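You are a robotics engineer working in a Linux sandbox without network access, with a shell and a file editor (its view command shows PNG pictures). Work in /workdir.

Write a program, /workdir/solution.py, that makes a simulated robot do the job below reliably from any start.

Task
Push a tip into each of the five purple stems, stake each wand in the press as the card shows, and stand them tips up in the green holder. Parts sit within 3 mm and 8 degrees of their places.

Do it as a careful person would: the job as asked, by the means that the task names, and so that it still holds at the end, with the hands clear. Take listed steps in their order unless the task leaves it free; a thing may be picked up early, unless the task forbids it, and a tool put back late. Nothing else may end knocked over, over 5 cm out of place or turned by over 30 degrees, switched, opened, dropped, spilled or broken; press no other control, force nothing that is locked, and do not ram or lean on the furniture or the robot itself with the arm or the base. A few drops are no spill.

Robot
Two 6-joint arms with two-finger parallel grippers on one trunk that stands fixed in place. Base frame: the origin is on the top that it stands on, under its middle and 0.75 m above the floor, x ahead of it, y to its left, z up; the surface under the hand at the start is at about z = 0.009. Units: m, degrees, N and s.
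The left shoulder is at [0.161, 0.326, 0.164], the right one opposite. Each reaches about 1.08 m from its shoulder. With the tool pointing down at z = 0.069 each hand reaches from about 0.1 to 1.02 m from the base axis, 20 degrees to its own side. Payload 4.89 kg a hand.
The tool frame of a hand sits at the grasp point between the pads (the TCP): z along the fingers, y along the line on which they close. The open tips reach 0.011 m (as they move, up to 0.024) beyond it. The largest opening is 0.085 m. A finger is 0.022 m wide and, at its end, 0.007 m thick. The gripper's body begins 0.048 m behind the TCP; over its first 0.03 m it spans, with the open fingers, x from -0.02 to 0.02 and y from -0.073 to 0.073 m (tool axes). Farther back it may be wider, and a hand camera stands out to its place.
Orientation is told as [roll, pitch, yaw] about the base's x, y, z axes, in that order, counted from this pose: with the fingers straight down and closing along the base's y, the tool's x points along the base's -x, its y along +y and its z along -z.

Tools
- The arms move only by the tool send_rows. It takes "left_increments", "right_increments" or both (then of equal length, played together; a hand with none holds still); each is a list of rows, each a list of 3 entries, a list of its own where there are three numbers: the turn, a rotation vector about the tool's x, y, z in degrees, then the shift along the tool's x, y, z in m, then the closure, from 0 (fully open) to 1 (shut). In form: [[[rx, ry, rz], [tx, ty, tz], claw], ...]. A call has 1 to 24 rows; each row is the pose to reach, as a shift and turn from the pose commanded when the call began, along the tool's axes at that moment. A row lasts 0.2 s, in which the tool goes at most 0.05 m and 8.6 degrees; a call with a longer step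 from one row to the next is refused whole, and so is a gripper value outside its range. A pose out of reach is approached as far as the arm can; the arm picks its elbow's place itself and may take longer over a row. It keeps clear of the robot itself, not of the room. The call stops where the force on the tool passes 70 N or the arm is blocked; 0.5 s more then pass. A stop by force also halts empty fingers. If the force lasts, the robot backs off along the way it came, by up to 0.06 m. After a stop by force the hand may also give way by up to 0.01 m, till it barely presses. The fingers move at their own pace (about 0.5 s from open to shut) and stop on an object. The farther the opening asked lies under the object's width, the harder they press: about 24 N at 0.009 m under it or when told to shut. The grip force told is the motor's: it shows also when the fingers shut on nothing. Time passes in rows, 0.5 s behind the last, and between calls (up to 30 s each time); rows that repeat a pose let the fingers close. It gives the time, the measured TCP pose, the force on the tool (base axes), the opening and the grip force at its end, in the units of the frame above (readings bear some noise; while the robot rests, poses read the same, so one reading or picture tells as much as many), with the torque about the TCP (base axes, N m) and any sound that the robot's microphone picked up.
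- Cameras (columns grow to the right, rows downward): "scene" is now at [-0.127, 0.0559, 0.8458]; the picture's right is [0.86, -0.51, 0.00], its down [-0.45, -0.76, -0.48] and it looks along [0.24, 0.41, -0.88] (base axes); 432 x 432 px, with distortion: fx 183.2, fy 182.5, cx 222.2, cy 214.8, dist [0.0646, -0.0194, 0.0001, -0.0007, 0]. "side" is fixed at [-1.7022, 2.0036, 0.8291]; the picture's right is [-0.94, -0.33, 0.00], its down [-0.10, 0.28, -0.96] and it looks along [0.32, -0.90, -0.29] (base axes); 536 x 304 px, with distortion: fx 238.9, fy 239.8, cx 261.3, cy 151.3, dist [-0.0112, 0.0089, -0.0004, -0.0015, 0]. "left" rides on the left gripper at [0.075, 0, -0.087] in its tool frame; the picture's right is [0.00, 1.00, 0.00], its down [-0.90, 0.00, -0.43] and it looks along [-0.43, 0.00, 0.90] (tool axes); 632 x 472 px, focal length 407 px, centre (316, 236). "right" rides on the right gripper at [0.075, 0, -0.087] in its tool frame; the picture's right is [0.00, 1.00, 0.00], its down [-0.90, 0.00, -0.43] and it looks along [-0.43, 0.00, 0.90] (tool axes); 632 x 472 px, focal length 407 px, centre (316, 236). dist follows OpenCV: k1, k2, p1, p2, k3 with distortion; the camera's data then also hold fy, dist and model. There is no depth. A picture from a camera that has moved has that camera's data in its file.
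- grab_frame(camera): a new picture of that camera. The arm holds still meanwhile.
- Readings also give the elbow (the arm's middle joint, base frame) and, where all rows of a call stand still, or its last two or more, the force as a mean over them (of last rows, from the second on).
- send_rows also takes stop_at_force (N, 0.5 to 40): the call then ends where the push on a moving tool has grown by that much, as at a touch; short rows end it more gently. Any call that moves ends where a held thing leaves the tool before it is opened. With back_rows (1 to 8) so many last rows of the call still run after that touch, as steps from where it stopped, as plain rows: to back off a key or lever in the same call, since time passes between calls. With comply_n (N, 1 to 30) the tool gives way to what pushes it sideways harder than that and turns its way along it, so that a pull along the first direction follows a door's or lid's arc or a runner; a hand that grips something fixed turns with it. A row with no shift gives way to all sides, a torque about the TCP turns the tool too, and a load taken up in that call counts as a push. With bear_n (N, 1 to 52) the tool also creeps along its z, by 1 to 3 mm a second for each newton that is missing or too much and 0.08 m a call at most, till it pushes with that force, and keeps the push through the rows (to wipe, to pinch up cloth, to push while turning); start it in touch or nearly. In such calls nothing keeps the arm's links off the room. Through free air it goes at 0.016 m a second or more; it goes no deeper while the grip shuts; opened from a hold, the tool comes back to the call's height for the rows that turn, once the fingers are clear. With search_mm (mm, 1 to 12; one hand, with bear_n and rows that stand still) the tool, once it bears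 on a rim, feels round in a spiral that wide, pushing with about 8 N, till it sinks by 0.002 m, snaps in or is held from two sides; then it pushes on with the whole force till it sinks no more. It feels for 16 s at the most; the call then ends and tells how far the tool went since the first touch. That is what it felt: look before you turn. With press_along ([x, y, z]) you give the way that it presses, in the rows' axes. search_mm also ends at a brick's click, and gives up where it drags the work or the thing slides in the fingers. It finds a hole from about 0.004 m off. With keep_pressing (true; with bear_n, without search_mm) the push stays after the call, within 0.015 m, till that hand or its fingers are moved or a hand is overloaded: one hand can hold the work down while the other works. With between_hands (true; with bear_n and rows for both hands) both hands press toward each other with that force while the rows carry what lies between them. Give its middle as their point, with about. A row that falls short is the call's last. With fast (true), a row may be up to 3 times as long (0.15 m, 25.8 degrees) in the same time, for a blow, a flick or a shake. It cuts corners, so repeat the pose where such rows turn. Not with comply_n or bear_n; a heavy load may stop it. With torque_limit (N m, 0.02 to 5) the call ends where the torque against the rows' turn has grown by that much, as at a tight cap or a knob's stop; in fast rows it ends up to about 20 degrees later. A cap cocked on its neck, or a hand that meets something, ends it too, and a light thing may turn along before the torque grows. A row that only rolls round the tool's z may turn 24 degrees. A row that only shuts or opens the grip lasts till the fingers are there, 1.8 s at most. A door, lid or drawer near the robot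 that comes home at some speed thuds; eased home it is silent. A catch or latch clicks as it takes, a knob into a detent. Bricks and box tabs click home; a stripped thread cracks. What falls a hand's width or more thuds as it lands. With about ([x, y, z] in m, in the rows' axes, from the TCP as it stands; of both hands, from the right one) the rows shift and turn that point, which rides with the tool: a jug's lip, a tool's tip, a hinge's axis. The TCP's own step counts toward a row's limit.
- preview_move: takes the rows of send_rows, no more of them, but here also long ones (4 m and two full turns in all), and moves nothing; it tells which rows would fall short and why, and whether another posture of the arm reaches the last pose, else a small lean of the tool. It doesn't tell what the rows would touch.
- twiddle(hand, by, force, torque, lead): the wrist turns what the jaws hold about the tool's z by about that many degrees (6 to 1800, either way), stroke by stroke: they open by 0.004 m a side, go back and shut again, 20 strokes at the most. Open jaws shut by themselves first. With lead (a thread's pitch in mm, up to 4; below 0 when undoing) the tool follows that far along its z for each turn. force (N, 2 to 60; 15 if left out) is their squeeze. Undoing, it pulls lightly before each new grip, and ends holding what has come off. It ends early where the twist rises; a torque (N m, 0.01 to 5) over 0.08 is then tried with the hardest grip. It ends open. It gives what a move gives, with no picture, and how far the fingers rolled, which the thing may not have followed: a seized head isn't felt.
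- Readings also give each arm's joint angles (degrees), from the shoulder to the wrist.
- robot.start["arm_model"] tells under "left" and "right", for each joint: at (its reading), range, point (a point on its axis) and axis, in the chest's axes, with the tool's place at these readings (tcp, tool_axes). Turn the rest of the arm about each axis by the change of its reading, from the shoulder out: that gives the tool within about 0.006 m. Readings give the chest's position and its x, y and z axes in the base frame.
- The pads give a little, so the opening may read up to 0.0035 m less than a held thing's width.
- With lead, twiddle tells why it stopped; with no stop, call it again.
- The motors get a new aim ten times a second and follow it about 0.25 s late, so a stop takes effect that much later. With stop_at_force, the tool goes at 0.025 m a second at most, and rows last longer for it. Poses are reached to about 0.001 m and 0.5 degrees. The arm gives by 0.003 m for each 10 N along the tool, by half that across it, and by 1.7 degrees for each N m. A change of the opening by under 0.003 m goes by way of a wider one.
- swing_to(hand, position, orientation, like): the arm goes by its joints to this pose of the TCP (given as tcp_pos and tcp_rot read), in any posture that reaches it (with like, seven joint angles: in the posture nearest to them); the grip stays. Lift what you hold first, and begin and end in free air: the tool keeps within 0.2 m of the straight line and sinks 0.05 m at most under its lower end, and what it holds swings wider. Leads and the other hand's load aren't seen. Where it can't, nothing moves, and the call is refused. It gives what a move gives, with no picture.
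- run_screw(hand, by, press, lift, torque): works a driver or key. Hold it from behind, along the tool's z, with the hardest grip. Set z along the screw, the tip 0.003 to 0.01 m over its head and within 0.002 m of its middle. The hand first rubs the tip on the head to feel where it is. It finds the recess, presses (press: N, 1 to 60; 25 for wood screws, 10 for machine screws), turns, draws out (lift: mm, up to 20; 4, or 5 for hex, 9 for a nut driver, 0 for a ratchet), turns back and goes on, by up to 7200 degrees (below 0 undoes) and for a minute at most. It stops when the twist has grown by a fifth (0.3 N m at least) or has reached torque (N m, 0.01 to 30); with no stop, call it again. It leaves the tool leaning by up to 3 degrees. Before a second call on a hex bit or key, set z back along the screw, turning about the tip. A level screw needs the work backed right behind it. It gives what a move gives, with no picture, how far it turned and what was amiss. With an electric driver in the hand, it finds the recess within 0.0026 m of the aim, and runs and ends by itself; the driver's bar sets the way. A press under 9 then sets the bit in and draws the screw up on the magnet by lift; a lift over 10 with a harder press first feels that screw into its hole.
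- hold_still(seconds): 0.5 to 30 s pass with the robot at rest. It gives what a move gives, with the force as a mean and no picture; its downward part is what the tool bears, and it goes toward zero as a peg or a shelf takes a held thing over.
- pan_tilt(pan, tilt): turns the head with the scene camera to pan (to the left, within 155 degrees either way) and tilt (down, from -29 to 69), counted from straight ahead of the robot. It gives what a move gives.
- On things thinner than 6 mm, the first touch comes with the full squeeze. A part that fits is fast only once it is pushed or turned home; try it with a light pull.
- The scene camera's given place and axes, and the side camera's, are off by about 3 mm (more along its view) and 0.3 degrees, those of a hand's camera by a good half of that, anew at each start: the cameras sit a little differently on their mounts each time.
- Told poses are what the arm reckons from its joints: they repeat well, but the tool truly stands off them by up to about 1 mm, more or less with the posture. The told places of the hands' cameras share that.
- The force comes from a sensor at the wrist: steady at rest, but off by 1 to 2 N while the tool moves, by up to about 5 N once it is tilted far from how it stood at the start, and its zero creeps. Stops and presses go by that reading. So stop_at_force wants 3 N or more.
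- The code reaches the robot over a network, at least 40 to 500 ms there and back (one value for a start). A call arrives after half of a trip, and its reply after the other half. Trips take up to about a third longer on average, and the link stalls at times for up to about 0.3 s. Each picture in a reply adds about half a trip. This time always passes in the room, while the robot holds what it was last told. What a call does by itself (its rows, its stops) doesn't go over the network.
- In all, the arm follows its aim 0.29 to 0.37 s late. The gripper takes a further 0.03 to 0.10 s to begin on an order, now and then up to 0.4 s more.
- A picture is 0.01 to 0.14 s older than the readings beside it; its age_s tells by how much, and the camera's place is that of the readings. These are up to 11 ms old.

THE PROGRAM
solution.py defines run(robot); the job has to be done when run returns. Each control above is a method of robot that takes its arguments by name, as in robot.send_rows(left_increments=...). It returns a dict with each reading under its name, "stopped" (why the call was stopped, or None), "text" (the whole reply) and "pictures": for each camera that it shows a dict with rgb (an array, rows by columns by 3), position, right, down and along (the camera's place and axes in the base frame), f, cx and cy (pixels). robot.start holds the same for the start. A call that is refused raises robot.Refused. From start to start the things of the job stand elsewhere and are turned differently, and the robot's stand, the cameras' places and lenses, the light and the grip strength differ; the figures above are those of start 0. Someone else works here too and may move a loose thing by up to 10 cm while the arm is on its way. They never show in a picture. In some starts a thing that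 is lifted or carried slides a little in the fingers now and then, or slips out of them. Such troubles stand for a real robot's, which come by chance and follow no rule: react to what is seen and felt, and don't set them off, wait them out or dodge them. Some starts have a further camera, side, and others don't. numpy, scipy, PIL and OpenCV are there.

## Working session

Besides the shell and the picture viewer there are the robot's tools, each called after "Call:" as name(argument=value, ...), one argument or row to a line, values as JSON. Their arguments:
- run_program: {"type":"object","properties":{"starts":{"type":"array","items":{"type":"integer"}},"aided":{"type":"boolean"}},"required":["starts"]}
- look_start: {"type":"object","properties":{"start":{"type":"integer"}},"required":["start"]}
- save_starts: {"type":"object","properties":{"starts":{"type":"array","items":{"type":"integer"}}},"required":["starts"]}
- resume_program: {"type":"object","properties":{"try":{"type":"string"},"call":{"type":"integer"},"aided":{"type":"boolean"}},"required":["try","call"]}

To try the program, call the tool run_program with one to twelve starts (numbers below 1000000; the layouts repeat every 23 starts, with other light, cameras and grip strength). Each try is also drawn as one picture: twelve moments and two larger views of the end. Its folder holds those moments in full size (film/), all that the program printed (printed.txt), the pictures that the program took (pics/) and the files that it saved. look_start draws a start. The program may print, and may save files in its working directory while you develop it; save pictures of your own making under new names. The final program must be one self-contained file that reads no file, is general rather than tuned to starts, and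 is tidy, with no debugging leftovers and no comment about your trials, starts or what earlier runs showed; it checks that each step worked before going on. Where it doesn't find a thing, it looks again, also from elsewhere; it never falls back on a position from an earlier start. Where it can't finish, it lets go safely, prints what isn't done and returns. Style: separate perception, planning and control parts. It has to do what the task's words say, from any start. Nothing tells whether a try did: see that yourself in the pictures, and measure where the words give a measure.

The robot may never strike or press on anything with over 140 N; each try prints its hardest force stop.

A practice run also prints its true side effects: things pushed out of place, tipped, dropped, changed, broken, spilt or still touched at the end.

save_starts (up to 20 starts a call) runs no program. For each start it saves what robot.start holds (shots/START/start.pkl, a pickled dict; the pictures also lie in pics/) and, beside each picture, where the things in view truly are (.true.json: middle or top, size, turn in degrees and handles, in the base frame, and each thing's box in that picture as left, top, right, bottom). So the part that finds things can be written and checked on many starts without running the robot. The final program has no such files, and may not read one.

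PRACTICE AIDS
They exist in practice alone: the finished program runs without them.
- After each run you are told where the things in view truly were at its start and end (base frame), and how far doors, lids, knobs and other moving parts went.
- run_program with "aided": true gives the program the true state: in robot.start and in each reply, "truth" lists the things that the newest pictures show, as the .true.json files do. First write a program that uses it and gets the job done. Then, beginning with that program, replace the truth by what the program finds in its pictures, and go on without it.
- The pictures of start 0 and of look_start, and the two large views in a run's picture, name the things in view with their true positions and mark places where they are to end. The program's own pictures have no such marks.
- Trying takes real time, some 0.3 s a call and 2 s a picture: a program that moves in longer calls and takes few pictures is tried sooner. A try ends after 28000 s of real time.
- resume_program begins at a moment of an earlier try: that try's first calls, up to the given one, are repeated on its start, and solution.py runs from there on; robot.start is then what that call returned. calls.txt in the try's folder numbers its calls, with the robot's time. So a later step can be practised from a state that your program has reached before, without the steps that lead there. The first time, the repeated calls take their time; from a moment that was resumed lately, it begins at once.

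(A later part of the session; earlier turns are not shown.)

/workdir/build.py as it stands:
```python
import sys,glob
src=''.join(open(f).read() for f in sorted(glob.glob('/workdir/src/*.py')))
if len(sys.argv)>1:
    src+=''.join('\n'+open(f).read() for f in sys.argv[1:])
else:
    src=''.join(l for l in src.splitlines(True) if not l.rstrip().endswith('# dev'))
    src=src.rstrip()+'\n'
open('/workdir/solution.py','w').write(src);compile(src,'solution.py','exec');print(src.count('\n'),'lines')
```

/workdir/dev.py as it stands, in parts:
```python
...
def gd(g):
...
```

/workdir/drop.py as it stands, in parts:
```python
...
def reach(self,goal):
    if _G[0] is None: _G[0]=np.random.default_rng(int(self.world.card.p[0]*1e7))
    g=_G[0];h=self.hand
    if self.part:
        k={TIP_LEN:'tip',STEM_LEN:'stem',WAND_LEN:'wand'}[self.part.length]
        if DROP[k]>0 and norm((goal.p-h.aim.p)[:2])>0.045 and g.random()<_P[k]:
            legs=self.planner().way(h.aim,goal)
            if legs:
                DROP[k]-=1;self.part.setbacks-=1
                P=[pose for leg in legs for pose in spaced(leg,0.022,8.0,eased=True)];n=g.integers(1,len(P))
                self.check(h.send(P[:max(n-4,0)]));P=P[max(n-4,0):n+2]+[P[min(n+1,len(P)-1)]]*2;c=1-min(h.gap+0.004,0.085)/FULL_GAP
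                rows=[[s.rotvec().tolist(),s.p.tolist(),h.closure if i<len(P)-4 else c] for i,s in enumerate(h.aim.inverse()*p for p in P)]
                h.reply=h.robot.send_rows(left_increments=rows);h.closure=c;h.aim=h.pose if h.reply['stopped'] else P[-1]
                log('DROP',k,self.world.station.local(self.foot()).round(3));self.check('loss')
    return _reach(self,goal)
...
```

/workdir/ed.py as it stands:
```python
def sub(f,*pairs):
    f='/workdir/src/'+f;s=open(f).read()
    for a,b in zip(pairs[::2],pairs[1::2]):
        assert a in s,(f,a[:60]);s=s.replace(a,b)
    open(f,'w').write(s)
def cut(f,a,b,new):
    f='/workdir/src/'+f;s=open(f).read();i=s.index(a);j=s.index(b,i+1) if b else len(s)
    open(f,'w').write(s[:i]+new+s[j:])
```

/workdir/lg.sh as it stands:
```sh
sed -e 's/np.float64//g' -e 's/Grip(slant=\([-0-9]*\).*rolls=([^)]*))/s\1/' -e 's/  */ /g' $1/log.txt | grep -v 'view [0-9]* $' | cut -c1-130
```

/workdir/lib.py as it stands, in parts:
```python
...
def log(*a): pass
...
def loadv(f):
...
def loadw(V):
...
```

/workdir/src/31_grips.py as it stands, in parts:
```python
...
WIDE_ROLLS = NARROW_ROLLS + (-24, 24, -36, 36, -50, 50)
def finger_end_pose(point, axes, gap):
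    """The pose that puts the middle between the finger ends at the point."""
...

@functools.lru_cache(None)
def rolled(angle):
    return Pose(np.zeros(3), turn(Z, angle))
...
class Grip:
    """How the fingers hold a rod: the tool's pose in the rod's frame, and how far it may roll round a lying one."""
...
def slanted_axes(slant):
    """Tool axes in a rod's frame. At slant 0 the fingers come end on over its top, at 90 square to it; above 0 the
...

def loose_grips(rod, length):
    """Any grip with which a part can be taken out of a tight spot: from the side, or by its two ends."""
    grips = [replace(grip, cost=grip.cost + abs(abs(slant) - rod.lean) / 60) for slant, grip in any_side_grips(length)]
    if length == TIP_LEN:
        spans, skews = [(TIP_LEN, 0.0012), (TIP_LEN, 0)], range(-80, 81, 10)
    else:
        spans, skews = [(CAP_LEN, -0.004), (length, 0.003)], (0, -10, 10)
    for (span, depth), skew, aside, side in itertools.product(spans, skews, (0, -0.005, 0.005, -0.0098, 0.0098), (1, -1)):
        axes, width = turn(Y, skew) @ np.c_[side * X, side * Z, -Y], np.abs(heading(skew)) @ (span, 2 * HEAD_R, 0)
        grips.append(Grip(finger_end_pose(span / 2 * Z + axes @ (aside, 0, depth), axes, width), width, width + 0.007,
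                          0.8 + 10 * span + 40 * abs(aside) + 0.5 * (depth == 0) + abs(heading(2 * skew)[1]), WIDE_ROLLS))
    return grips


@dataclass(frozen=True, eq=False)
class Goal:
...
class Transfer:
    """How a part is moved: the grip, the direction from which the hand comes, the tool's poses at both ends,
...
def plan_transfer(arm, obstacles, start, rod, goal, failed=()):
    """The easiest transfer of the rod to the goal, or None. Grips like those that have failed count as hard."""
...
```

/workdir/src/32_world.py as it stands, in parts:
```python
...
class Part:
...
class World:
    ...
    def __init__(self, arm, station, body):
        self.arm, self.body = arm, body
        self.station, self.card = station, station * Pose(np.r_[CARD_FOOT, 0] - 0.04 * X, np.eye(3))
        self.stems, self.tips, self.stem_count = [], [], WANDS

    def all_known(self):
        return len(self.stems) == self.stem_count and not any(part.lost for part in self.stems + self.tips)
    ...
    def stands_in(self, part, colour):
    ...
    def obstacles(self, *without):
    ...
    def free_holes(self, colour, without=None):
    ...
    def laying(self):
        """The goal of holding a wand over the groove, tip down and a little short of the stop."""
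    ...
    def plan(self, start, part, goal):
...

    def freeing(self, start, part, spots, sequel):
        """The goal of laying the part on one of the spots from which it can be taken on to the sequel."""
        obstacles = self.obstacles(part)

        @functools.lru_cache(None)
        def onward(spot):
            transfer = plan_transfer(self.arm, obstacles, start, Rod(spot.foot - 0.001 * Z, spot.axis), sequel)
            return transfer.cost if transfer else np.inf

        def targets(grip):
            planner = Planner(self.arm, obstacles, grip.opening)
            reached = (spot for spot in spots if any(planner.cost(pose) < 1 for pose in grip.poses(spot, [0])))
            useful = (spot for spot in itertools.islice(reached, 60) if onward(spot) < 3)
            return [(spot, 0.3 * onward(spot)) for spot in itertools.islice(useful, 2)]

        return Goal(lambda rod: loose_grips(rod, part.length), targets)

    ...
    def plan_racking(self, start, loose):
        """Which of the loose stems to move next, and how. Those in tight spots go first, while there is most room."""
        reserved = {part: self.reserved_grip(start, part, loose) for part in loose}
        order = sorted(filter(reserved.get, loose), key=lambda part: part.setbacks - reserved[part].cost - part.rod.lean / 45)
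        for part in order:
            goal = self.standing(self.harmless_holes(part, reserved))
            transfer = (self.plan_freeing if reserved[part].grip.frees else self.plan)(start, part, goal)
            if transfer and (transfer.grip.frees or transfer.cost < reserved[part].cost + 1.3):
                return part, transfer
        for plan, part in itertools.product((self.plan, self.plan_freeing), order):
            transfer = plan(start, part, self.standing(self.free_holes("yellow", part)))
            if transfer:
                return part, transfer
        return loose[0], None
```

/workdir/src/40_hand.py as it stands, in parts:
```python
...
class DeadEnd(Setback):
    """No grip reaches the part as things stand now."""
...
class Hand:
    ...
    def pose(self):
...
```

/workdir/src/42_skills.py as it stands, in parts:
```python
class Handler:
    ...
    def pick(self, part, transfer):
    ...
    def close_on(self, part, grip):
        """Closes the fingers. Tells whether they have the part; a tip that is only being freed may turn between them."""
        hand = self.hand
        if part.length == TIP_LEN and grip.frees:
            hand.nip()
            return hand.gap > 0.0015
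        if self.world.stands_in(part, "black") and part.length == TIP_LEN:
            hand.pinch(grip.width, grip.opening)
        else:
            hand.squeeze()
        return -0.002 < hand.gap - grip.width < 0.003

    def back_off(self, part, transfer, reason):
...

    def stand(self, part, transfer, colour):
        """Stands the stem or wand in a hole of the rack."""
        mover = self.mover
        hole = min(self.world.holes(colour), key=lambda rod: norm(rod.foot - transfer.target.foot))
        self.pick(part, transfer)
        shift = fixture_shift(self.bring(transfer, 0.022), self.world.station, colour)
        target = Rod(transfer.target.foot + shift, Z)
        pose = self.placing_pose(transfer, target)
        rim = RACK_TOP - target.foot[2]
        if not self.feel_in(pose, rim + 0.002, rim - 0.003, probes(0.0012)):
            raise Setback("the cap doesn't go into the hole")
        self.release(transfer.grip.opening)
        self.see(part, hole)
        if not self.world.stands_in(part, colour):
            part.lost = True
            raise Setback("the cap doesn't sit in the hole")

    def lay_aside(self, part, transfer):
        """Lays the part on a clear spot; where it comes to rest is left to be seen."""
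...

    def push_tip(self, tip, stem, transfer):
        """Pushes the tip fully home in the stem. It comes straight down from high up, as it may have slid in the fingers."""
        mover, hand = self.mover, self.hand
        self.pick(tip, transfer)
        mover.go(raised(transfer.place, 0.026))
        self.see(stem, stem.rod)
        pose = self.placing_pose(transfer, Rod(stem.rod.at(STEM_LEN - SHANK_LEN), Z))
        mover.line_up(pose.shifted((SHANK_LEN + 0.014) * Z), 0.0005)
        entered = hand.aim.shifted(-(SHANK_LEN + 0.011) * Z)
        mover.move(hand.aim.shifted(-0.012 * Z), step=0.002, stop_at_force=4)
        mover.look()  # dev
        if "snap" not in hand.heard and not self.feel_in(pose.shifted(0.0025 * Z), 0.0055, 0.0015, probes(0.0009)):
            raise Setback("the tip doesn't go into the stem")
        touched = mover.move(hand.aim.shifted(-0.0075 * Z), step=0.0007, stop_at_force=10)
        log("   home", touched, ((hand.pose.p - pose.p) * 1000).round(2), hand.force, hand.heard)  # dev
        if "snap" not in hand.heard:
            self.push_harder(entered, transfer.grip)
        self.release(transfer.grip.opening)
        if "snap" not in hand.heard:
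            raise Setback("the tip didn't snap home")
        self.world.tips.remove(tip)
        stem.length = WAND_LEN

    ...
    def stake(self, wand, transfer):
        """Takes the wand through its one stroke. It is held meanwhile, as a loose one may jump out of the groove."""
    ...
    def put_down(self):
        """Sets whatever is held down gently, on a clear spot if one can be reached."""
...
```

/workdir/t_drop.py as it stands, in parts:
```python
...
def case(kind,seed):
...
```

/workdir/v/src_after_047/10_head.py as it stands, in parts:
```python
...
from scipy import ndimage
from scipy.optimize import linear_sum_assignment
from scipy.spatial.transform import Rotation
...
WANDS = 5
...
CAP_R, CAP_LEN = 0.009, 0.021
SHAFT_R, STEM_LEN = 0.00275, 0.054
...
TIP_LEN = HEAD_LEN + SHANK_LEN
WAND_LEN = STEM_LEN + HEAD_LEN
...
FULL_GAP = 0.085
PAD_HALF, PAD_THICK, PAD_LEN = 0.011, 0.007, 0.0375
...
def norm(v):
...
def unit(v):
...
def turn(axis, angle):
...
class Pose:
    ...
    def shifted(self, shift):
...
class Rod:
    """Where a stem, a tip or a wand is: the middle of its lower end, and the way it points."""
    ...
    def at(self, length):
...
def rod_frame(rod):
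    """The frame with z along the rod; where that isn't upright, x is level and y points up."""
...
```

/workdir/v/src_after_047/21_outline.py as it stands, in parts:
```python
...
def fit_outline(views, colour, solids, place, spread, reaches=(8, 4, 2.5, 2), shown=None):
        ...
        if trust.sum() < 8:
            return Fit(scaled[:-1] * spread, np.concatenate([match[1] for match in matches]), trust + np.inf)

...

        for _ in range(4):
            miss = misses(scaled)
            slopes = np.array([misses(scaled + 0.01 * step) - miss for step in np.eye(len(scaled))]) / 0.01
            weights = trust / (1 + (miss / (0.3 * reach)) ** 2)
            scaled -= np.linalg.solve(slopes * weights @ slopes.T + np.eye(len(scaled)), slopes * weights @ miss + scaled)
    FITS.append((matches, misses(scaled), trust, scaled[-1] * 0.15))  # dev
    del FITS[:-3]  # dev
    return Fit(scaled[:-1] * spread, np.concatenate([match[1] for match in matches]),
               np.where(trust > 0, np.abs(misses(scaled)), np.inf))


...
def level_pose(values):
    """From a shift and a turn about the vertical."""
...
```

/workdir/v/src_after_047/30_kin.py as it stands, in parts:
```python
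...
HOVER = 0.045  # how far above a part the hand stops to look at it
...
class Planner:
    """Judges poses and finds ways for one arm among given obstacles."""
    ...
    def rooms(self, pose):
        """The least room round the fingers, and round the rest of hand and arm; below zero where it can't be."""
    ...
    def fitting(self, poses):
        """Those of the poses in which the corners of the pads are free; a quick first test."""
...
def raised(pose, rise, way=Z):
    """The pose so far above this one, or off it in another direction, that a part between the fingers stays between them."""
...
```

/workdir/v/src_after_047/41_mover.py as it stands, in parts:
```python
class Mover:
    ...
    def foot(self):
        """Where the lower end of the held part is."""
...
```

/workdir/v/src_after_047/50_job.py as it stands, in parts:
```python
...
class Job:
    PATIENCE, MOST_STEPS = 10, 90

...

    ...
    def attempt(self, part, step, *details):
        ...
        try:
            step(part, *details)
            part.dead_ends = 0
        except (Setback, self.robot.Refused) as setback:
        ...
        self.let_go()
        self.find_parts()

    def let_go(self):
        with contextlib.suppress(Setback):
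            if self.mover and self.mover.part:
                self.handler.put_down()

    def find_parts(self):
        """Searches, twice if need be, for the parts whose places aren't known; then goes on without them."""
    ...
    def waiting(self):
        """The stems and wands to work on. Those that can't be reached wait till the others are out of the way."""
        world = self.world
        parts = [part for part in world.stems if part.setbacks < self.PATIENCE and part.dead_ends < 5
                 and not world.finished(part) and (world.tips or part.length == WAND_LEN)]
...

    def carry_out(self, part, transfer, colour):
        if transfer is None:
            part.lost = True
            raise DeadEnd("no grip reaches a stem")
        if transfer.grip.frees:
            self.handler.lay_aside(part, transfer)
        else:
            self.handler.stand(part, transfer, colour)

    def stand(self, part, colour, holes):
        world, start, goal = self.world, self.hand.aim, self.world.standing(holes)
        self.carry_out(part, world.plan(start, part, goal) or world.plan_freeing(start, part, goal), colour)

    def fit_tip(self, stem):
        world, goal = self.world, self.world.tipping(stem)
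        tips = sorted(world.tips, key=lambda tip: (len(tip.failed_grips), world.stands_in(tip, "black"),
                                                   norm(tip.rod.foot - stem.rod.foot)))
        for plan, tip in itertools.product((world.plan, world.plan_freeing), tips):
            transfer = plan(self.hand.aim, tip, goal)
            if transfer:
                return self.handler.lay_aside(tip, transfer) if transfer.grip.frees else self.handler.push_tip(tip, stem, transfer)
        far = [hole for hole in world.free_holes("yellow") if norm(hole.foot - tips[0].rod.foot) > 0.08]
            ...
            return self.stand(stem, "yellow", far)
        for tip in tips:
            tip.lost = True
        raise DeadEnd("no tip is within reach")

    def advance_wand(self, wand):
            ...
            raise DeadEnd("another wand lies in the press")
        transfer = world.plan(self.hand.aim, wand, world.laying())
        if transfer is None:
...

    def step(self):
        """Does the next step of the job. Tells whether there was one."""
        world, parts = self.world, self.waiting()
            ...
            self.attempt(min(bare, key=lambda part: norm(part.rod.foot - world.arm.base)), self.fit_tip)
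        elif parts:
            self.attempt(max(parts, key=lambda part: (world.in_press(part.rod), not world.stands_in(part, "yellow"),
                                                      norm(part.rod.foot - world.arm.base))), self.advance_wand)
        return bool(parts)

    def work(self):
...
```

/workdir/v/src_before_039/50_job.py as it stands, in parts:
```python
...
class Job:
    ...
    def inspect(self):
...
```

```bash
cd /workdir && cat > x2.py <<'E'
from t_drop import *
def get(k,s):
    if k=='s10':
        V=loadv('runs/046_start10/v177.pkl');W=loadw(V);p=Part(Rod(np.array([0.2881,0.7021,0.0086]),unit([0.09,-0.98,0.17])),STEM_LEN)
    else: W,p=case(k,s)
    W.stems=[p];W.tips=W.tips[-1:];return W,p
for k,s in eval(sys.argv[1]):
    W,p=get(k,s);ob=W.obstacles(p);g=np.random.default_rng(0);F=rod_frame(p.rod);L=p.length
    marks=np.linspace(0,L,40);radii=np.where(marks<CAP_LEN+0.001,CAP_R,SHAFT_R);res=[];t0=time.time()
    Rs=Rotation.random(400000,random_state=1).as_matrix();Rs=Rs[Rs[:,1,2]<0]
    for axes in Rs:
        if time.time()-t0>50: break
        along=g.uniform(0.002,L-0.003);aside=g.uniform(-0.009,0.009);depth=g.uniform(0.001,0.003)
        end=along*Z+axes@(aside,0,depth);x,y,z=((np.outer(marks,Z)-end)@axes).T
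        b=np.maximum(np.abs(x)-PAD_HALF-radii*norm(axes[:2,0]),z-radii*norm(axes[:2,2]))<0.001
        r=radii*norm(axes[:2,1]);hi,lo=(y+r)[b].max(),(y-r)[b].min()
        if hi-lo>0.045: continue
        op=round(hi-lo+0.004,3);pose=F*finger_end_pose(end+axes[:,1]*(hi+lo)/2,axes,op);P=Planner(A,ob,op)
        if not P.fitting([pose.shifted(0.0015*Z)]): continue
        ro=P.rooms(pose)
        if min(ro)>-0.001: res.append((min(ro),ro,along,aside,depth,op,pose.R[:,2],pose.R[:,1],np.degrees(np.arcsin(axes[2,1]))))
    print(k,s,len(res))
    for r in sorted(res,key=lambda r:-r[0])[:5]: print('  ',np.round(np.array(r[1])*1000,1),np.round(np.array(r[2:6])*1000),'z',r[6].round(2),'y',r[7].round(2),'skew',round(r[8]))
E
python3 x2.py "[('s10',0),('stem',9),('wand',4),('wand',24)]" > p1.txt 2>&1 & python3 x2.py "[('wand',29),('wand',30),('wand',39)]" > p2.txt 2>&1; wait; cat p1.txt p2.txt
```

```text
s10 0 3
   [0.4 0.6] [ 9. -8.  3. 23.] z [-0.23 -0.49 -0.84] y [ 0.94  0.11 -0.33] skew -5
   [-0.1 -0. ] [ 5. -6.  2. 23.] z [-0.25 -0.43 -0.87] y [ 0.94  0.1  -0.31] skew -4
   [-0.3  0.3] [ 9.  9.  2. 23.] z [-0.31 -0.5  -0.81] y [-0.91 -0.08  0.4 ] skew 3
stem 9 130
   [ 4.3 18.2] [10.  6.  2. 49.] z [ 0.09 -0.05 -0.99] y [-0.99 -0.07 -0.09] skew -56
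   [ 4.1 18.4] [ 6.  9.  1. 43.] z [ 0.08 -0.17 -0.98] y [-0.99 -0.08 -0.06] skew -56
   [ 2.9 16.6] [ 5.  7.  2. 49.] z [-0.07  0.03 -1.  ] y [-1.   -0.05  0.07] skew -58
   [ 2.9 16.7] [11. -4.  2. 46.] z [ 0.1   0.05 -0.99] y [0.99 0.09 0.1 ] skew 55
   [ 2.9 16. ] [ 9. -4.  2. 46.] z [ 0.14 -0.04 -0.99] y [0.99 0.05 0.14] skew 57
wand 4 101
   [5.5 4.8] [52.  9.  1. 24.] z [-0.56 -0.6  -0.57] y [-0.7   0.71 -0.06] skew -50
   [3.7 3.7] [67.  8.  1. 20.] z [-0.6  -0.56 -0.57] y [-0.73  0.67  0.11] skew -53
   [4.1 3.6] [69.  7.  1. 17.] z [-0.69 -0.46 -0.56] y [-0.58  0.82  0.04] skew -41
   [3.6 7.1] [57.  7.  1. 32.] z [-0.41 -0.6  -0.68] y [-0.78  0.62 -0.07] skew -57
   [3.3 7.1] [73.  7.  2. 32.] z [-0.3  -0.66 -0.69] y [-0.94  0.33  0.09] skew -75
wand 24 6
   [0.5 1.3] [72. -9.  2. 16.] z [-0.57  0.31 -0.77] y [-0.36 -0.93 -0.1 ] skew 46
   [1.  0.5] [10. -7.  2. 37.] z [-0.28  0.   -0.96] y [ 0.96 -0.07 -0.28] skew -57
   [0.3 0.9] [ 5. -2.  2. 35.] z [-0.3   0.11 -0.95] y [ 0.95 -0.08 -0.31] skew -55
   [2.9 0. ] [67.  9.  3. 28.] z [-0.46  0.41 -0.79] y [0.64 0.77 0.02] skew -65
   [-0.4  2. ] [ 6.  1.  1. 33.] z [-0.32  0.19 -0.93] y [-0.93  0.11  0.34] skew 53
wand 29 69
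   [5.3 7.1] [72.  8.  1. 16.] z [-0.62  0.52 -0.59] y [0.6  0.79 0.06] skew 45
   [2.7 5.1] [71.  7.  2. 22.] z [-0.49  0.52 -0.7 ] y [ 0.8   0.59 -0.11] skew 60
   [1.6 3.3] [70. -9.  3. 24.] z [-0.22  0.28 -0.94] y [-0.93  0.22  0.29] skew -63
   [1.6 1.9] [68.  6.  2. 25.] z [-0.46  0.45 -0.76] y [ 0.75  0.66 -0.06] skew 56
   [1.5 1.6] [72.  2.  3. 33.] z [-0.27  0.13 -0.95] y [ 0.94 -0.19 -0.29] skew 65
wand 30 0
wand 39 5
   [-0.   2.4] [ 9.  9.  2. 25.] z [-0.73 -0.4  -0.56] y [-0.65  0.66  0.38] skew -9
   [ 0.1 -0.1] [ 3. -9.  2. 31.] z [-0.07 -0.5  -0.87] y [ 0.53  0.72 -0.45] skew -68
   [-0.2  0.4] [ 4. -9.  1. 31.] z [-0.03 -0.54 -0.84] y [ 0.47  0.74 -0.49] skew -67
   [ 1.1 -0.3] [ 4. -7.  1. 28.] z [-0.33 -0.06 -0.94] y [-0.94 -0.07  0.33] skew 37
   [ 1.3 -0.9] [ 6.  7.  2. 24.] z [-0.64 -0.54 -0.54] y [-0.73  0.64  0.23] skew -7
```

```bash
cd /workdir && python3 - <<'E'
from ed import *
cut('31_grips.py','@functools.lru_cache(None)\ndef any_side_grips','def loose_grips','''def any_grip(length, slant, skew, along, aside, depth):
    """The grip on any spot of a part; a skewed one turns the part as the fingers close. They are so far aside from
    the spot and reach so far beyond it."""
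    axes, marks = turn(Y, skew) @ slanted_axes(slant), np.linspace(0, length, 40)
    radii = np.where((marks < CAP_LEN + 0.001) & (length != TIP_LEN), CAP_R, SHAFT_R)
    end = along * Z + axes @ (aside, 0, depth)
    x, y, z = ((np.outer(marks, Z) - end) @ axes).T
    within = np.maximum(np.abs(x) - PAD_HALF - radii * norm(axes[:2, 0]), z - radii * norm(axes[:2, 2])) < 0.001
    radius = np.interp(along, marks, radii)
    cost = 40 * abs(aside) + abs(skew) / 30 + 9 * (radii[within].max() > radius + 0.001)
    return Grip(finger_end_pose(end, axes, 2 * radius), 2 * radius,
                round(2 * (np.abs(y) + radii)[within].max() + 0.005, 3), cost, WIDE_ROLLS)


''')
cut('31_grips.py','def loose_grips','    for (span, depth), skew, aside, side','''def loose_grips(rod, length):
    """Grips with which a part can be taken out of a tight spot: from the side, or by its two ends."""
    if length == TIP_LEN:
        spots, depths = [(0.017, 0), (0.009, 0.4), (0.024, 0.6)], [(0.0015, 0)]
        spans, skews = [(TIP_LEN, 0.0012), (TIP_LEN, 0)], range(-80, 81, 10)
    else:
        spots = [(0.0105, 0), (0.003, 0.5), (0.018, 0.4), (0.034, 0.2), (0.050, 0.7)] + [(0.066, 1.5)] * (length == WAND_LEN)
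        depths, spans, skews = [(0.005, 0), (0.0025, 1.0)], [(CAP_LEN, -0.004), (length, 0.003)], (0, -10, 10)
    grips = []
    for (along, cost), (depth, shallow), aside, slant in itertools.product(
            spots, depths, (0, -0.008, 0.008), [-0.1, *range(-180, 181, 5)]):
        grip = any_grip(length, slant, 0, along, aside, depth)
        if grip.cost < 1:
            grips.append(replace(grip, cost=grip.cost + abs(abs(slant) - rod.lean) / 60 + cost + shallow))
''')
open('src/31_grips.py','a').write('''def plan_fishing(arm, obstacles, rod, length, tries):
    """A transfer without a place, for a part that none of the usual grips reaches: any grip that fits in; or None."""
    def taking(values):
        grip = any_grip(length, *values[1:])
        pose = rod_frame(rod) * level_pose((0, 0, 0, values[0])) * grip.tool
        planner, back = Planner(arm, obstacles, grip.opening), -pose.R[:, 2]
        room = min(planner.rooms(pose)) if back[2] > 0 else back[2] - 1
        for distance in (0.01, 0.025, HOVER) if room > -0.003 else ():
            room = min(room, max(min(planner.rooms(raised(pose, distance, back))), -0.003))
        return room, Transfer(grip.cost - 400 * values[5] - 1000 * min(room, 0.0015) - 200 * min(room, 0.005), grip, back, pose)

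    bounds = [(-180, 180) if abs(rod.axis[2]) > 0.6 else (-70, 70), (-180, 180), (-65, 65),
              (0.007 if length == TIP_LEN else 0.003, length - 0.004), (-0.008, 0.008), (0.001 + length / 70, 0.005)]
    found = [taking(differential_evolution(lambda values: taking(values)[1].cost, bounds, maxiter=60, popsize=12, tol=0,
                                           seed=4 * tries + k, polish=False).x) for k in range(4)]
    log("   fishing", [(round(room * 1000, 1), round(t.cost, 2), gd(t.grip)) for room, t in found])  # dev
    return min((transfer for room, transfer in found if room > 0.0003 and transfer.cost < 5),
               key=lambda transfer: transfer.cost, default=None)


''')
sub('10_head.py','import linear_sum_assignment','import differential_evolution, linear_sum_assignment')
E
cat > x.py <<'E'
from t_drop import *
import lib
lib.log=print
exec(open('x2.py').read().split('for k,s in')[0])
for k,s in eval(sys.argv[1]):
    W,p=get(k,s);t0=time.time();t=plan_fishing(A,W.obstacles(p),p.rod,p.length,0);print(k,s,t and (gd(t.grip),t.approach,t.grip.opening),'%.0fs'%(time.time()-t0),flush=True)
E
python3 x.py "[('s10',0),('stem',9),('wand',4),('wand',24)]" > p1.txt 2>&1 & python3 x.py "[('wand',29),('wand',30),('wand',39),('wand',31)]" > p2.txt 2>&1; wait; cat p1.txt p2.txt
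```

```text
   fishing [(np.float64(1.4), np.float64(-2.12), 's-102@12+0C'), (np.float64(1.5), np.float64(-2.14), 's102@12+0Ck1'), (np.float64(1.4), np.float64(-2.1), 's101@12+0C'), (np.float64(1.2), np.float64(-1.85), 's-101@12+0Ck-1')]
s10 0 ('s102@12+0Ck1', array([0.2492, 0.3825, 0.8897]), np.float64(0.023)) 93s
   fishing [(np.float64(5.0), np.float64(-2.58), 's97@21+5Ck-57'), (np.float64(5.2), np.float64(-2.58), 's85@20+5Ck-58'), (np.float64(5.0), np.float64(-2.59), 's-99@21+5Ck57'), (np.float64(5.0), np.float64(-2.58), 's-91@21+5Ck58')]
stem 9 ('s-99@21+5Ck57', array([-0.0854,  0.0171,  0.9962]), np.float64(0.058)) 95s
<string>:203: RuntimeWarning: invalid value encountered in sqrt
Traceback (most recent call last):
  File "/workdir/x.py", line 6, in <module>
    W,p=get(k,s);t0=time.time();t=plan_fishing(A,W.obstacles(p),p.rod,p.length,0);print(k,s,t and (gd(t.grip),t.approach,t.grip.opening),'%.0fs'%(time.time()-t0),flush=True)
                                  ~~~~~~~~~~~~^^^^^^^^^^^^^^^^^^^^^^^^^^^^^^^^^^^
  File "<string>", line 1359, in plan_fishing
  File "<string>", line 1359, in <lambda>
  File "<string>", line 1352, in taking
  File "<string>", line 1013, in rooms
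  File "<string>", line 993, in distance
ValueError: zero-size array to reduction operation minimum which has no identity
<string>:203: RuntimeWarning: invalid value encountered in sqrt
Traceback (most recent call last):
  File "/workdir/x.py", line 6, in <module>
    W,p=get(k,s);t0=time.time();t=plan_fishing(A,W.obstacles(p),p.rod,p.length,0);print(k,s,t and (gd(t.grip),t.approach,t.grip.opening),'%.0fs'%(time.time()-t0),flush=True)
                                  ~~~~~~~~~~~~^^^^^^^^^^^^^^^^^^^^^^^^^^^^^^^^^^^
  File "<string>", line 1359, in plan_fishing
  File "<string>", line 1359, in <lambda>
  File "<string>", line 1352, in taking
  File "<string>", line 1013, in rooms
  File "<string>", line 993, in distance
ValueError: zero-size array to reduction operation minimum which has no identity
```

```bash
cd /workdir && python3 - <<'E'
from ed import *
sub('31_grips.py','''    radius = np.interp(along, marks, radii)
    cost = 40 * abs(aside) + abs(skew) / 30 + 9 * (radii[within].max() > radius + 0.001)
    return Grip(finger_end_pose(end, axes, 2 * radius), 2 * radius,
                round(2 * (np.abs(y) + radii)[within].max() + 0.005, 3), cost, WIDE_ROLLS)
''','''    width, span = 2 * np.interp(along, marks, radii), 2 * (np.abs(y) + radii)[within].max()
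    return Grip(finger_end_pose(end, axes, width), width, min(round(span + 0.005, 3), FULL_GAP),
                40 * abs(aside) + 40 * (span - width) + 9 * (2 * radii[within].max() > width + 0.002), WIDE_ROLLS)
''')
cut('31_grips.py','    found = [taking(',None,'''    for seed in range(3 * tries, 3 * tries + 3):
        room, transfer = taking(differential_evolution(lambda values: taking(values)[1].cost, bounds, maxiter=50, popsize=12,
                                                       tol=0, seed=seed, polish=False).x)
        log("   fishing", round(room * 1000, 1), round(transfer.cost, 2), gd(transfer.grip))  # dev
        if room > 0.0003 and transfer.cost < 5:
            return transfer
    return None


''')
E
python3 x.py "[('s10',0),('stem',9),('wand',4),('wand',24)]" > p1.txt 2>&1 & python3 x.py "[('wand',29),('wand',30),('wand',39),('wand',31)]" > p2.txt 2>&1; wait; cat p1.txt p2.txt
```

```text
   fishing 1.5 -2.15 s-102@12+0Ck-1
s10 0 ('s-102@12+0Ck-1', array([0.2512, 0.3854, 0.8879]), np.float64(0.023)) 21s
   fishing 5.1 -3.19 s90@19+5Ck-58
stem 9 ('s90@19+5Ck-58', array([-0.0184, -0.0324,  0.9993]), np.float64(0.056)) 24s
   fishing 3.3 -3.13 s-35@64-3k-43
wand 4 ('s-35@64-3k-43', array([0.6568, 0.4882, 0.5747]), np.float64(0.026)) 15s
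   fishing -4.0 3.23 s103@76+3nk-6
   fishing 2.5 -1.93 s111@14+3Ck59
wand 24 ('s111@14+3Ck59', array([ 0.22  , -0.034 ,  0.9749]), np.float64(0.071)) 16s
   fishing 1.0 -1.96 s92@73+2nk-3
wand 29 ('s92@73+2nk-3', array([ 0.0338, -0.4809,  0.8761]), np.float64(0.011)) 19s
   fishing -3.2 1.91 s96@52+5n
   fishing -3.4 2.44 s-90@49+4nk-1
   fishing -4.0 3.04 s110@71+3n
wand 30 None 16s
   fishing 1.8 -2.57 s138@14-3Ck-14
wand 39 ('s138@14-3Ck-14', array([0.6744, 0.4945, 0.5483]), np.float64(0.03)) 10s
   fishing 2.4 -3.27 s-39@62-3k25
wand 31 ('s-39@62-3k25', array([ 0.6408, -0.4708,  0.6064]), np.float64(0.02)) 15s
```

```bash
cd /workdir && python3 - <<'E'
from ed import *
sub('31_grips.py','''def loose_grips(''','''def squared(hold):
    """The held rod once the pads have turned it into the plane between them."""
    along, axis = np.clip(-hold.foot[1] / (hold.axis[1] + 1e-9), 0, WAND_LEN), unit(hold.axis * (1, 0, 1))
    return Rod(hold.at(along) - along * axis, axis)


def loose_grips(''')
sub('42_skills.py','''        return -0.002 < hand.gap - grip.width < 0.003
''','''        return -0.002 < hand.gap - grip.width < (np.inf if grip.frees else 0.003)
''','''Tells whether they have the part; a tip that is only being freed may turn between them."""''','''Tells whether they have the part; one that is only being freed may lie askew."""''',
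'''    def push_tip(''','''    def fish(self, part, transfer):
        """Draws the part out of a tight spot, however it then sits in the fingers, and sets it down."""
        self.pick(part, transfer)
        self.mover.hold = squared(self.mover.hold)
        self.put_down()

    def push_tip(''')
sub('32_world.py','''    def freeing(self''','''    def plan_fishing(self, part):
        return plan_fishing(self.arm, self.obstacles(part), part.rod, part.length, part.setbacks)

    def freeing(self''')
cut('50_job.py','    def carry_out','    def stand(','''    def carry_out(self, part, transfer, colour):
        if transfer is None or transfer.grip.frees:
            self.free(part, transfer)
        else:
            self.handler.stand(part, transfer, colour)

    def free(self, part, transfer):
        """Takes the part out of a tight spot. Without a transfer, it is first looked at anew and then fished out."""
        if transfer:
            part.setbacks += 1
            return self.handler.lay_aside(part, transfer)
        transfer = part.dead_ends and self.world.plan_fishing(part)
        if not transfer:
            part.lost = True
            raise DeadEnd("no grip reaches a part")
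        part.setbacks += 1
        return self.handler.fish(part, transfer)

''')
sub('50_job.py','self.handler.lay_aside(tip, transfer) if','self.free(tip, transfer) if','''        for tip in tips:
            tip.lost = True
        raise DeadEnd("no tip is within reach")
''','''        tips[0].dead_ends = stem.dead_ends
        return self.free(tips[0], None)
''','''        if transfer is None:
            return self.stand(wand, "yellow", world.free_holes("yellow")[::-1])
        return self.handler.stake(wand, transfer)
''','''        if transfer:
            return self.handler.stake(wand, transfer)
        holes = world.free_holes("yellow")[::-1]
        if world.stands_in(wand, "yellow"):
            holes = [hole for hole in holes if plan_transfer(world.arm, world.obstacles(wand), start, hole, world.laying())]
        if not holes:
            raise DeadEnd("the press can't be reached")
        return self.stand(wand, "yellow", holes)
''','''        world = self.world
        if wand.staked:''','''        world, start = self.world, self.hand.aim
        if wand.staked:''','world.plan(self.hand.aim, wand, world.laying())','world.plan(start, wand, world.laying())','PATIENCE, MOST_STEPS = 10, 90','PATIENCE, MOST_STEPS = 16, 100')
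E
sed -n '/def fit_tip(self/,/def advance_wand/p' src/50_job.py; cat mkres.py; cat resume.py; tail -5 runs/046_start10/calls.txt; ./lg.sh runs/046_start10 | grep "PRINT" | head -20
```

```text
    def fit_tip(self, stem):
        world, goal = self.world, self.world.tipping(stem)
        tips = sorted(world.tips, key=lambda tip: (len(tip.failed_grips), world.stands_in(tip, "black"),
                                                   norm(tip.rod.foot - stem.rod.foot)))
        for plan, tip in itertools.product((world.plan, world.plan_freeing), tips):
            transfer = plan(self.hand.aim, tip, goal)
            if transfer:
                return self.free(tip, transfer) if transfer.grip.frees else self.handler.push_tip(tip, stem, transfer)
        far = [hole for hole in world.free_holes("yellow") if norm(hole.foot - tips[0].rod.foot) > 0.08]
        if far and norm(stem.rod.foot - tips[0].rod.foot) < 0.07:
            return self.stand(stem, "yellow", far)
        tips[0].dead_ends = stem.dead_ends
        return self.free(tips[0], None)

    def advance_wand(self, wand):
# usage: python3 mkres.py runs/X/vNNN.pkl [python code run after load]  -> builds dev solution that starts from that state
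import sys,os
open('resume.py','w').write('''
def _prepare(self):
    d=pickle.load(open(%r,'rb'))
    A=ArmModel(pickle.load(open('/workdir/shots/0/start.pkl','rb'))['arm_model']['left'],np.array([0,0,0.164]))
    W=self.world=World(A,Pose(*d['station']),d['body']);W.card=Pose(*d['card'])
    W.stems=[Part(Rod(*p[0]),*p[1:]) for p in d['stems']];W.tips=[Part(Rod(*p[0]),*p[1:]) for p in d['tips']]
    self.mover=Mover(self.hand,W);self.mover.mount=Pose(*d['mount'])
    self.surveyor,self.handler=Surveyor(self.mover),Handler(self.mover)
    %s
Job.prepare=_prepare
'''%(os.path.abspath(sys.argv[1]),sys.argv[2] if len(sys.argv)>2 else ''))
os.system('python3 build.py dev.py resume.py '+' '.join(sys.argv[3:]))

def _prepare(self):
    d=pickle.load(open('/workdir/runs/039_start7/v324.pkl','rb'))
    A=ArmModel(pickle.load(open('/workdir/shots/0/start.pkl','rb'))['arm_model']['left'],np.array([0,0,0.164]))
    W=self.world=World(A,Pose(*d['station']),d['body']);W.card=Pose(*d['card'])
    W.stems=[Part(Rod(*p[0]),*p[1:]) for p in d['stems']];W.tips=[Part(Rod(*p[0]),*p[1:]) for p in d['tips']]
    self.mover=Mover(self.hand,W);self.mover.mount=Pose(*d['mount'])
    self.surveyor,self.handler=Surveyor(self.mover),Handler(self.mover)
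    restake(self,3)
Job.prepare=_prepare
723 1859.4 s send_rows
724 1862.8 s send_rows
725 1863.2 s grab_frame
726 1867.4 s send_rows
727 1867.8 s grab_frame
 105.5 PRINT Setback: the part slipped out of the fingers.
 410.6 PRINT Setback: no grip reaches a stem.
 501.7 PRINT Setback: a stem isn't where it should be.
 540.1 PRINT Setback: no grip reaches a stem.
 809.1 PRINT Setback: the trigger doesn't go down.
 979.5 PRINT Setback: the cap doesn't go into the hole.
1068.7 PRINT Setback: the trigger doesn't go down.
1417.7 PRINT Setback: the trigger doesn't go down.
1768.7 PRINT Setback: no grip reaches a stem.
1806.2 PRINT Setback: no grip reaches a stem.
1834.0 PRINT Setback: no grip reaches a stem.
1867.4 PRINT Not done: of five stems, 1 lack a tip, 1 aren't staked and 1 don't stand in the green holder.
```

```bash
cd /workdir && python3 - <<'E'
from ed import *
cut('50_job.py','    def carry_out','    def stand(','''    def carry_out(self, part, transfer, colour):
        if transfer is None:
            self.fish(part, part.dead_ends > 0)
        elif transfer.grip.frees:
            self.handler.lay_aside(part, transfer)
        else:
            self.handler.stand(part, transfer, colour)

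    def fish(self, part, seen_anew):
        """A part that no usual grip reaches is first looked at anew, and then fished out."""
        transfer = seen_anew and self.world.plan_fishing(part)
        if not transfer:
            part.lost = True
            raise DeadEnd("no grip reaches a part")
        self.handler.fish(part, transfer)

''')
sub('50_job.py','self.free(tip, transfer) if','self.handler.lay_aside(tip, transfer) if','''        tips[0].dead_ends = stem.dead_ends
        return self.free(tips[0], None)
''','''        return self.fish(tips[0], stem.dead_ends > 0)
''','PATIENCE, MOST_STEPS = 16, 100','PATIENCE = 24  # attempts for each stem; four will do where nothing goes wrong',
'''            part.setbacks += 1
''','','''        try:
            step(part''','''        part.attempts += 1
        try:
            step(part''','part.setbacks','part.attempts',
'''        self.find_parts()
        for _ in range(self.MOST_STEPS):
            if not self.step():
                self.surveyor.inspect()
                if self.world.all_known():
                    return
                self.find_parts()
''','''        for _ in range(4):
            self.find_parts()
            while self.waiting():
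                self.step()
            self.surveyor.inspect()
            if self.world.all_known():
                break
''','''"""Does the next step of the job. Tells whether there was one."""''','''"""Does the next step of the job: all stems into the yellow rack, then all tips, then one wand after another."""''','''        elif parts:
''','''        else:
''','''        return bool(parts)
''','')
sub('32_world.py','setbacks','attempts','part.length, part.attempts)','part.length, next(self.seeds))','''self.stem_count = [], [], WANDS
''','''self.stem_count = [], [], WANDS
        self.seeds = itertools.count()
''')
E
sed -i 's/self.part.setbacks-=1/pass/' drop.py; sed -i 's/;pass$//' drop.py; grep -n "DROP\[k\]-=" drop.py; python3 mkres.py runs/046_start10/v727.pkl "W.stems[:]=[p for p in W.stems if p.staked];W.stem_count=5"
```

```text
12:                DROP[k]-=1
2316 lines
```

```bash
cd /workdir && python3 mkres.py runs/046_start10/v046.pkl "self.hand.doubt=16*self.hand.PLAY;p=[p for p in W.stems if p.lost][0];self.find_parts();[self.attempt(p,self.fish,True) for _ in range(3) if W.station.local(p.rod.foot)[1]<0.21 and abs(W.station.local(p.rod.foot)[0]-0.04)<0.04];raise Setback('end')"
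```

```text
2316 lines
```

Call:
resume_program(
  try="046_start10",
  call=46,
  aided=true,
)

```text
start 10: the program crashed; ended at 144 s after 7 calls; force stops 0; side effects: none; picture: runs/048_start10/film.png
truly, at the start (base frame, m): purple stem middle [0.433, 0.762, 0.009], turned 2.0 degrees; purple stem middle [0.291, 0.834, 0.027], turned 124.0 degrees; purple stem middle [0.212, 0.918, 0.027], turned 142.0 degrees; purple stem middle [0.286, 0.729, 0.027], turned -132.0 degrees; doe foot tip middle [0.268, 0.875, 0.028], turned 90.0 degrees; doe foot tip middle [0.31, 0.875, 0.028], turned 90.0 degrees; doe foot tip middle [0.352, 0.875, 0.028], turned 90.0 degrees; doe foot tip middle [0.394, 0.875, 0.028], turned 90.0 degrees; staking card middle [0.578, 0.734, 0.12], turned -92.0 degrees; light switch rocker middle [0.686, 0.814, 0.443], turned to 7.0 degrees (shut -7.0, open 7.0); batch press air lever middle [0.486, 0.32, 0.044], turned to 0.0 degrees (shut 90.0, open 0.0); second light switch rocker middle [0.686, 0.787, 0.443], turned to 7.0 degrees (shut -7.0, open 7.0)
truly, at the end (base frame, m): purple stem middle [0.268, 0.806, 0.038], turned 76.0 degrees; purple stem middle [0.291, 0.834, 0.027], turned 124.0 degrees; purple stem middle [0.212, 0.918, 0.027], turned 142.0 degrees; purple stem middle [0.29, 0.676, 0.013], turned -149.0 degrees; purple stem middle [0.174, 0.844, 0.027], turned -98.0 degrees; doe foot tip middle [0.226, 0.875, 0.028], turned 90.0 degrees; doe foot tip middle [0.268, 0.875, 0.028], turned 90.0 degrees; doe foot tip middle [0.31, 0.875, 0.028], turned 90.0 degrees; doe foot tip middle [0.394, 0.875, 0.028], turned 90.0 degrees; staking card middle [0.578, 0.734, 0.12], turned -92.0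 degrees; sample set leaflet middle [0.249, 0.708, -0.207], turned -90.0 degrees
truly, parts that move: light switch rocker turns from -7 (shut) to 7 (open) degrees: 7 at the start, 7 to 7 on the way, 7 at the end; batch press air lever turns from 90 (shut) to 0 (open) degrees: 0 at the start, 0 to 0 on the way, 0 at the end; second light switch rocker turns from -7 (shut) to 7 (open) degrees: 7 at the start, 7 to 7 on the way, 7 at the end
Traceback (most recent call last):
  File "solution.py", line 2294, in run
    try: _run(_R[0])
         ~~~~^^^^^^^
  File "solution.py", line 2247, in run
    job.prepare()
    ~~~~~~~~~~~^^
  File "solution.py", line 2315, in _prepare
    self.hand.doubt=16*self.hand.PLAY;p=[p for p in W.stems if p.lost][0];self.find_parts();[self.attempt(p,self.fish,True) for _ in range(3) if W.station.local(p.rod.foot)[1]<0.21 and abs(W.station.local(p.rod.foot)[0]-0.04)<0.04];raise Setback('end')
                                                                                             ~~~~~~~~~~~~^^^^^^^^^^^^^^^^^^
  File "solution.py", line 2133, in attempt
    step(part, *details)
    ~~~~^^^^^^^^^^^^^^^^
  File "solution.py", line 2174, in fish
    self.handler.fish(part, transfer)
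    ~~~~~~~~~~~~~~~~~^^^^^^^^^^^^^^^^
  File "solution.py", line 1993, in fish
    self.pick(part, transfer)
    ~~~~~~~~~^^^^^^^^^^^^^^^^
  File "solution.py", line 1892, in pick
    log("pick", self.world.station.local(part.rod.foot).round(3), part.rod.axis.round(2), gd(grip), "->", self.world.station.local(transfer.target.foot).round(3), round(transfer.cost, 2))  # dev
                                                                                                                                   ^^^^^^^^^^^^^^^^^^^^
AttributeError: 'NoneType' object has no attribute 'foot'
```

```bash
cd /workdir && ./lg.sh runs/048_start10 | grep -v "stem?.*\[0. 0. 1.\]" | head -70
```

```text
 132.6 aim [-0.43 -0.24 1.08] [ 0. 0. -0.37] [-0.41 -0.24 1.02]
 137.3 aim [ 0.15 -0.19 -0.7 ] [0.06 0.08 0.02] [ 0.07 -0.09 -0.35]
 143.6 aim [ 0.08 0.36 -0.2 ] [ 0. -0. 0.33] [ 0.09 0.12 -0.07]
 143.6 stem? [0.2879 0.702 0.0086] [ 0.08 -0.99 0.15] 0.87 [0.6 1. 0.5]
 143.6 stem? [0.2169 0.911 0.009 ] [-0.59 0.81 0. ] 0.62 [ 1. 0.2 -0. ]
 143.6 stem? [0.208 0.9241 0.012 ] [ 0.42 -0.73 0.54] 0.45 [ 1. -0.5 0.9]
 143.6 fishing 1.1 -1.81 s-103@12+0C
 143.6 Traceback (most recent call last):
 File "solution.py", line 2294, in run
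 try: _run(_R[0])
 ~~~~^^^^^^^
 File "solution.py", line 2247, in run
 job.prepare()
 ~~~~~~~~~~~^^
 File "solution.py", line 2315, in _prepare
 self.hand.doubt=16*self.hand.PLAY;p=[p for p in W.stems if p.lost][0];self.find_parts();[self.attempt(p,self.fish,True) for _ in 
 ~~~~~~~~~~~~^^^^^^^^^^^^^^^^^^
 File "solution.py", line 2133, in attempt
 step(part, *details)
 ~~~~^^^^^^^^^^^^^^^^
 File "solution.py", line 2174, in fish
 self.handler.fish(part, transfer)
 ~~~~~~~~~~~~~~~~~^^^^^^^^^^^^^^^^
 File "solution.py", line 1993, in fish
 self.pick(part, transfer)
 ~~~~~~~~~^^^^^^^^^^^^^^^^
 File "solution.py", line 1892, in pick
 log("pick", self.world.station.local(part.rod.foot).round(3), part.rod.axis.round(2), gd(grip), "->", self.world.station.local(tr
 ^^^^^^^^^^^^^^^^^^^^
AttributeError: 'NoneType' object has no attribute 'foot'
```

```bash
cd /workdir && sed -i 's/"->", self.world.station.local(transfer.target.foot).round(3)/"->", transfer.target and self.world.station.local(transfer.target.foot).round(3)/' src/42_skills.py && python3 build.py dev.py resume.py
```

```text
2316 lines
```

Call:
resume_program(
  try="046_start10",
  call=46,
  aided=true,
)

```text
start 10: the program ran to its end; ended at 251 s after 35 calls; force stops 0; side effects: none; picture: runs/049_start10/film.png
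truly, at the start (base frame, m): purple stem middle [0.433, 0.762, 0.009], turned 2.0 degrees; purple stem middle [0.291, 0.834, 0.027], turned 124.0 degrees; purple stem middle [0.212, 0.918, 0.027], turned 142.0 degrees; purple stem middle [0.286, 0.729, 0.027], turned -132.0 degrees; doe foot tip middle [0.268, 0.875, 0.028], turned 90.0 degrees; doe foot tip middle [0.31, 0.875, 0.028], turned 90.0 degrees; doe foot tip middle [0.352, 0.875, 0.028], turned 90.0 degrees; doe foot tip middle [0.394, 0.875, 0.028], turned 90.0 degrees; staking card middle [0.578, 0.734, 0.12], turned -92.0 degrees; light switch rocker middle [0.686, 0.814, 0.443], turned to 7.0 degrees (shut -7.0, open 7.0); batch press air lever middle [0.486, 0.32, 0.044], turned to 0.0 degrees (shut 90.0, open 0.0); second light switch rocker middle [0.686, 0.787, 0.443], turned to 7.0 degrees (shut -7.0, open 7.0)
truly, at the end (base frame, m): purple stem middle [0.268, 0.806, 0.038], turned 76.0 degrees; purple stem middle [0.291, 0.834, 0.027], turned 124.0 degrees; purple stem middle [0.212, 0.918, 0.027], turned 142.0 degrees; purple stem middle [0.094, 0.712, 0.009], turned -31.0 degrees; purple stem middle [0.174, 0.844, 0.027], turned -98.0 degrees; sample set leaflet middle [0.249, 0.708, -0.207], turned -90.0 degrees
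truly, parts that move: light switch rocker turns from -7 (shut) to 7 (open) degrees: 7 at the start, 7 to 7 on the way, 7 at the end; batch press air lever turns from 90 (shut) to 0 (open) degrees: 0 at the start, 0 to 0 on the way, 0 at the end; second light switch rocker turns from -7 (shut) to 7 (open) degrees: 7 at the start, 7 to 7 on the way, 7 at the end
Stopping: end.
Not done: of five stems, 5 lack a tip, 5 aren't staked and 5 don't stand in the green holder.
```

```bash
cd /workdir && ./lg.sh runs/049_start10 | grep -v "stem?.*\[0. 0. 1.\]" | head -70
```

```text
 132.6 aim [-0.23 -0.54 -0.02] [ 0.2 -0.1 -0.23] [-0.22 -0.52 -0.01]
 137.2 aim [ 0.15 -0.09 0.3 ] [-0.02 0.14 0.02] [ 0.07 -0.04 0.13]
 143.6 aim [ 0.18 -0.14 0.4 ] [ 0.13 -0.06 0.12] [ 0.08 -0.05 0.11]
 143.6 stem? [0.288 0.7022 0.0082] [ 0.08 -0.98 0.16] 0.9 [0.6 1. 0.5]
 143.6 stem? [0.2225 0.904 0.0189] [-0.59 0.8 0. ] 0.53 [ 0.9 0. -0.1]
 154.4 aim [-0.15 0.28 0.38] [ 0. -0.1 0.13] [-0.04 0.07 0.1 ]
 159.1 aim [ 0.13 -0.17 -0. ] [-0.14 -0.02 -0.26] [ 0.05 -0.05 -0.01]
 165.4 aim [-0.24 0.27 -0. ] [-0.06 -0.13 0.12] [-0.03 0.05 0.01]
 165.4 stem? [0.2862 0.695 0.0025] [ 0.33 -0.19 0.92] 0.54 [1. 1. 1.]
 165.4 stem? [0.2881 0.7021 0.0087] [ 0.08 -0.99 0.15] 0.87 [0.7 1. 0.6]
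 165.4 stem? [0.2104 0.9213 0.0189] [ 0.39 -0.92 0. ] 0.25 [ 0.4 -0.6 0. ]
 165.4 stem? [0.2189 0.9017 0.0189] [-0.4 0.92 0. ] 0.49 [0.2 0. 0.8]
 165.4 fishing 0.9 -1.58 s-103@12+0Ck-1
 165.4 pick [0.038 0.183 0.008] [ 0.08 -0.98 0.16] s-103@12+0Ck-1 -> None -1.58
 197.8 aim [-0.15 0.24 0.08] [-0.04 0.03 -0.05] [-0.03 0.03 0.01]
 197.8 refit [ 0.37 -0.01 0. ] [1. 1. 1.] 91
 205.2 gap 0.0175 [-0.2 0.02 0.13] 41.6
 223.7 aim [-0.31 0.06 0.19] [-0.08 0.22 -0.09] [-0.09 0.04 0.15]
 236.8 aim [ 0.29 0.02 -0.42] [ 0.08 -0.06 -0.05] [ 0.15 0.01 -0.24]
 243.4 aim [-0.05 -0.08 0.2 ] [0. 0. 0.03] [-0.02 -0.03 0.07]
 250.2 aim [ 0.08 0.09 -0. ] [-0.03 -0.09 -0.08] [ 0.02 0.03 -0.01]
 250.2 stem? [0.0807 0.6881 0.0086] [0.5 0.86 0. ] 0.97 [1. 1. 1.]
 250.2 PRINT Stopping: end.
 250.2 PRINT Not done: of five stems, 5 lack a tip, 5 aren't staked and 5 don't stand in the green holder.
```

```bash
cd /workdir; sed -i "s/h.closure=c;h.aim=/h.closure=c;h.doubt=16*h.PLAY;h.aim=/" drop.py && python3 build.py dev.py drop.py
```

```text
2325 lines
```

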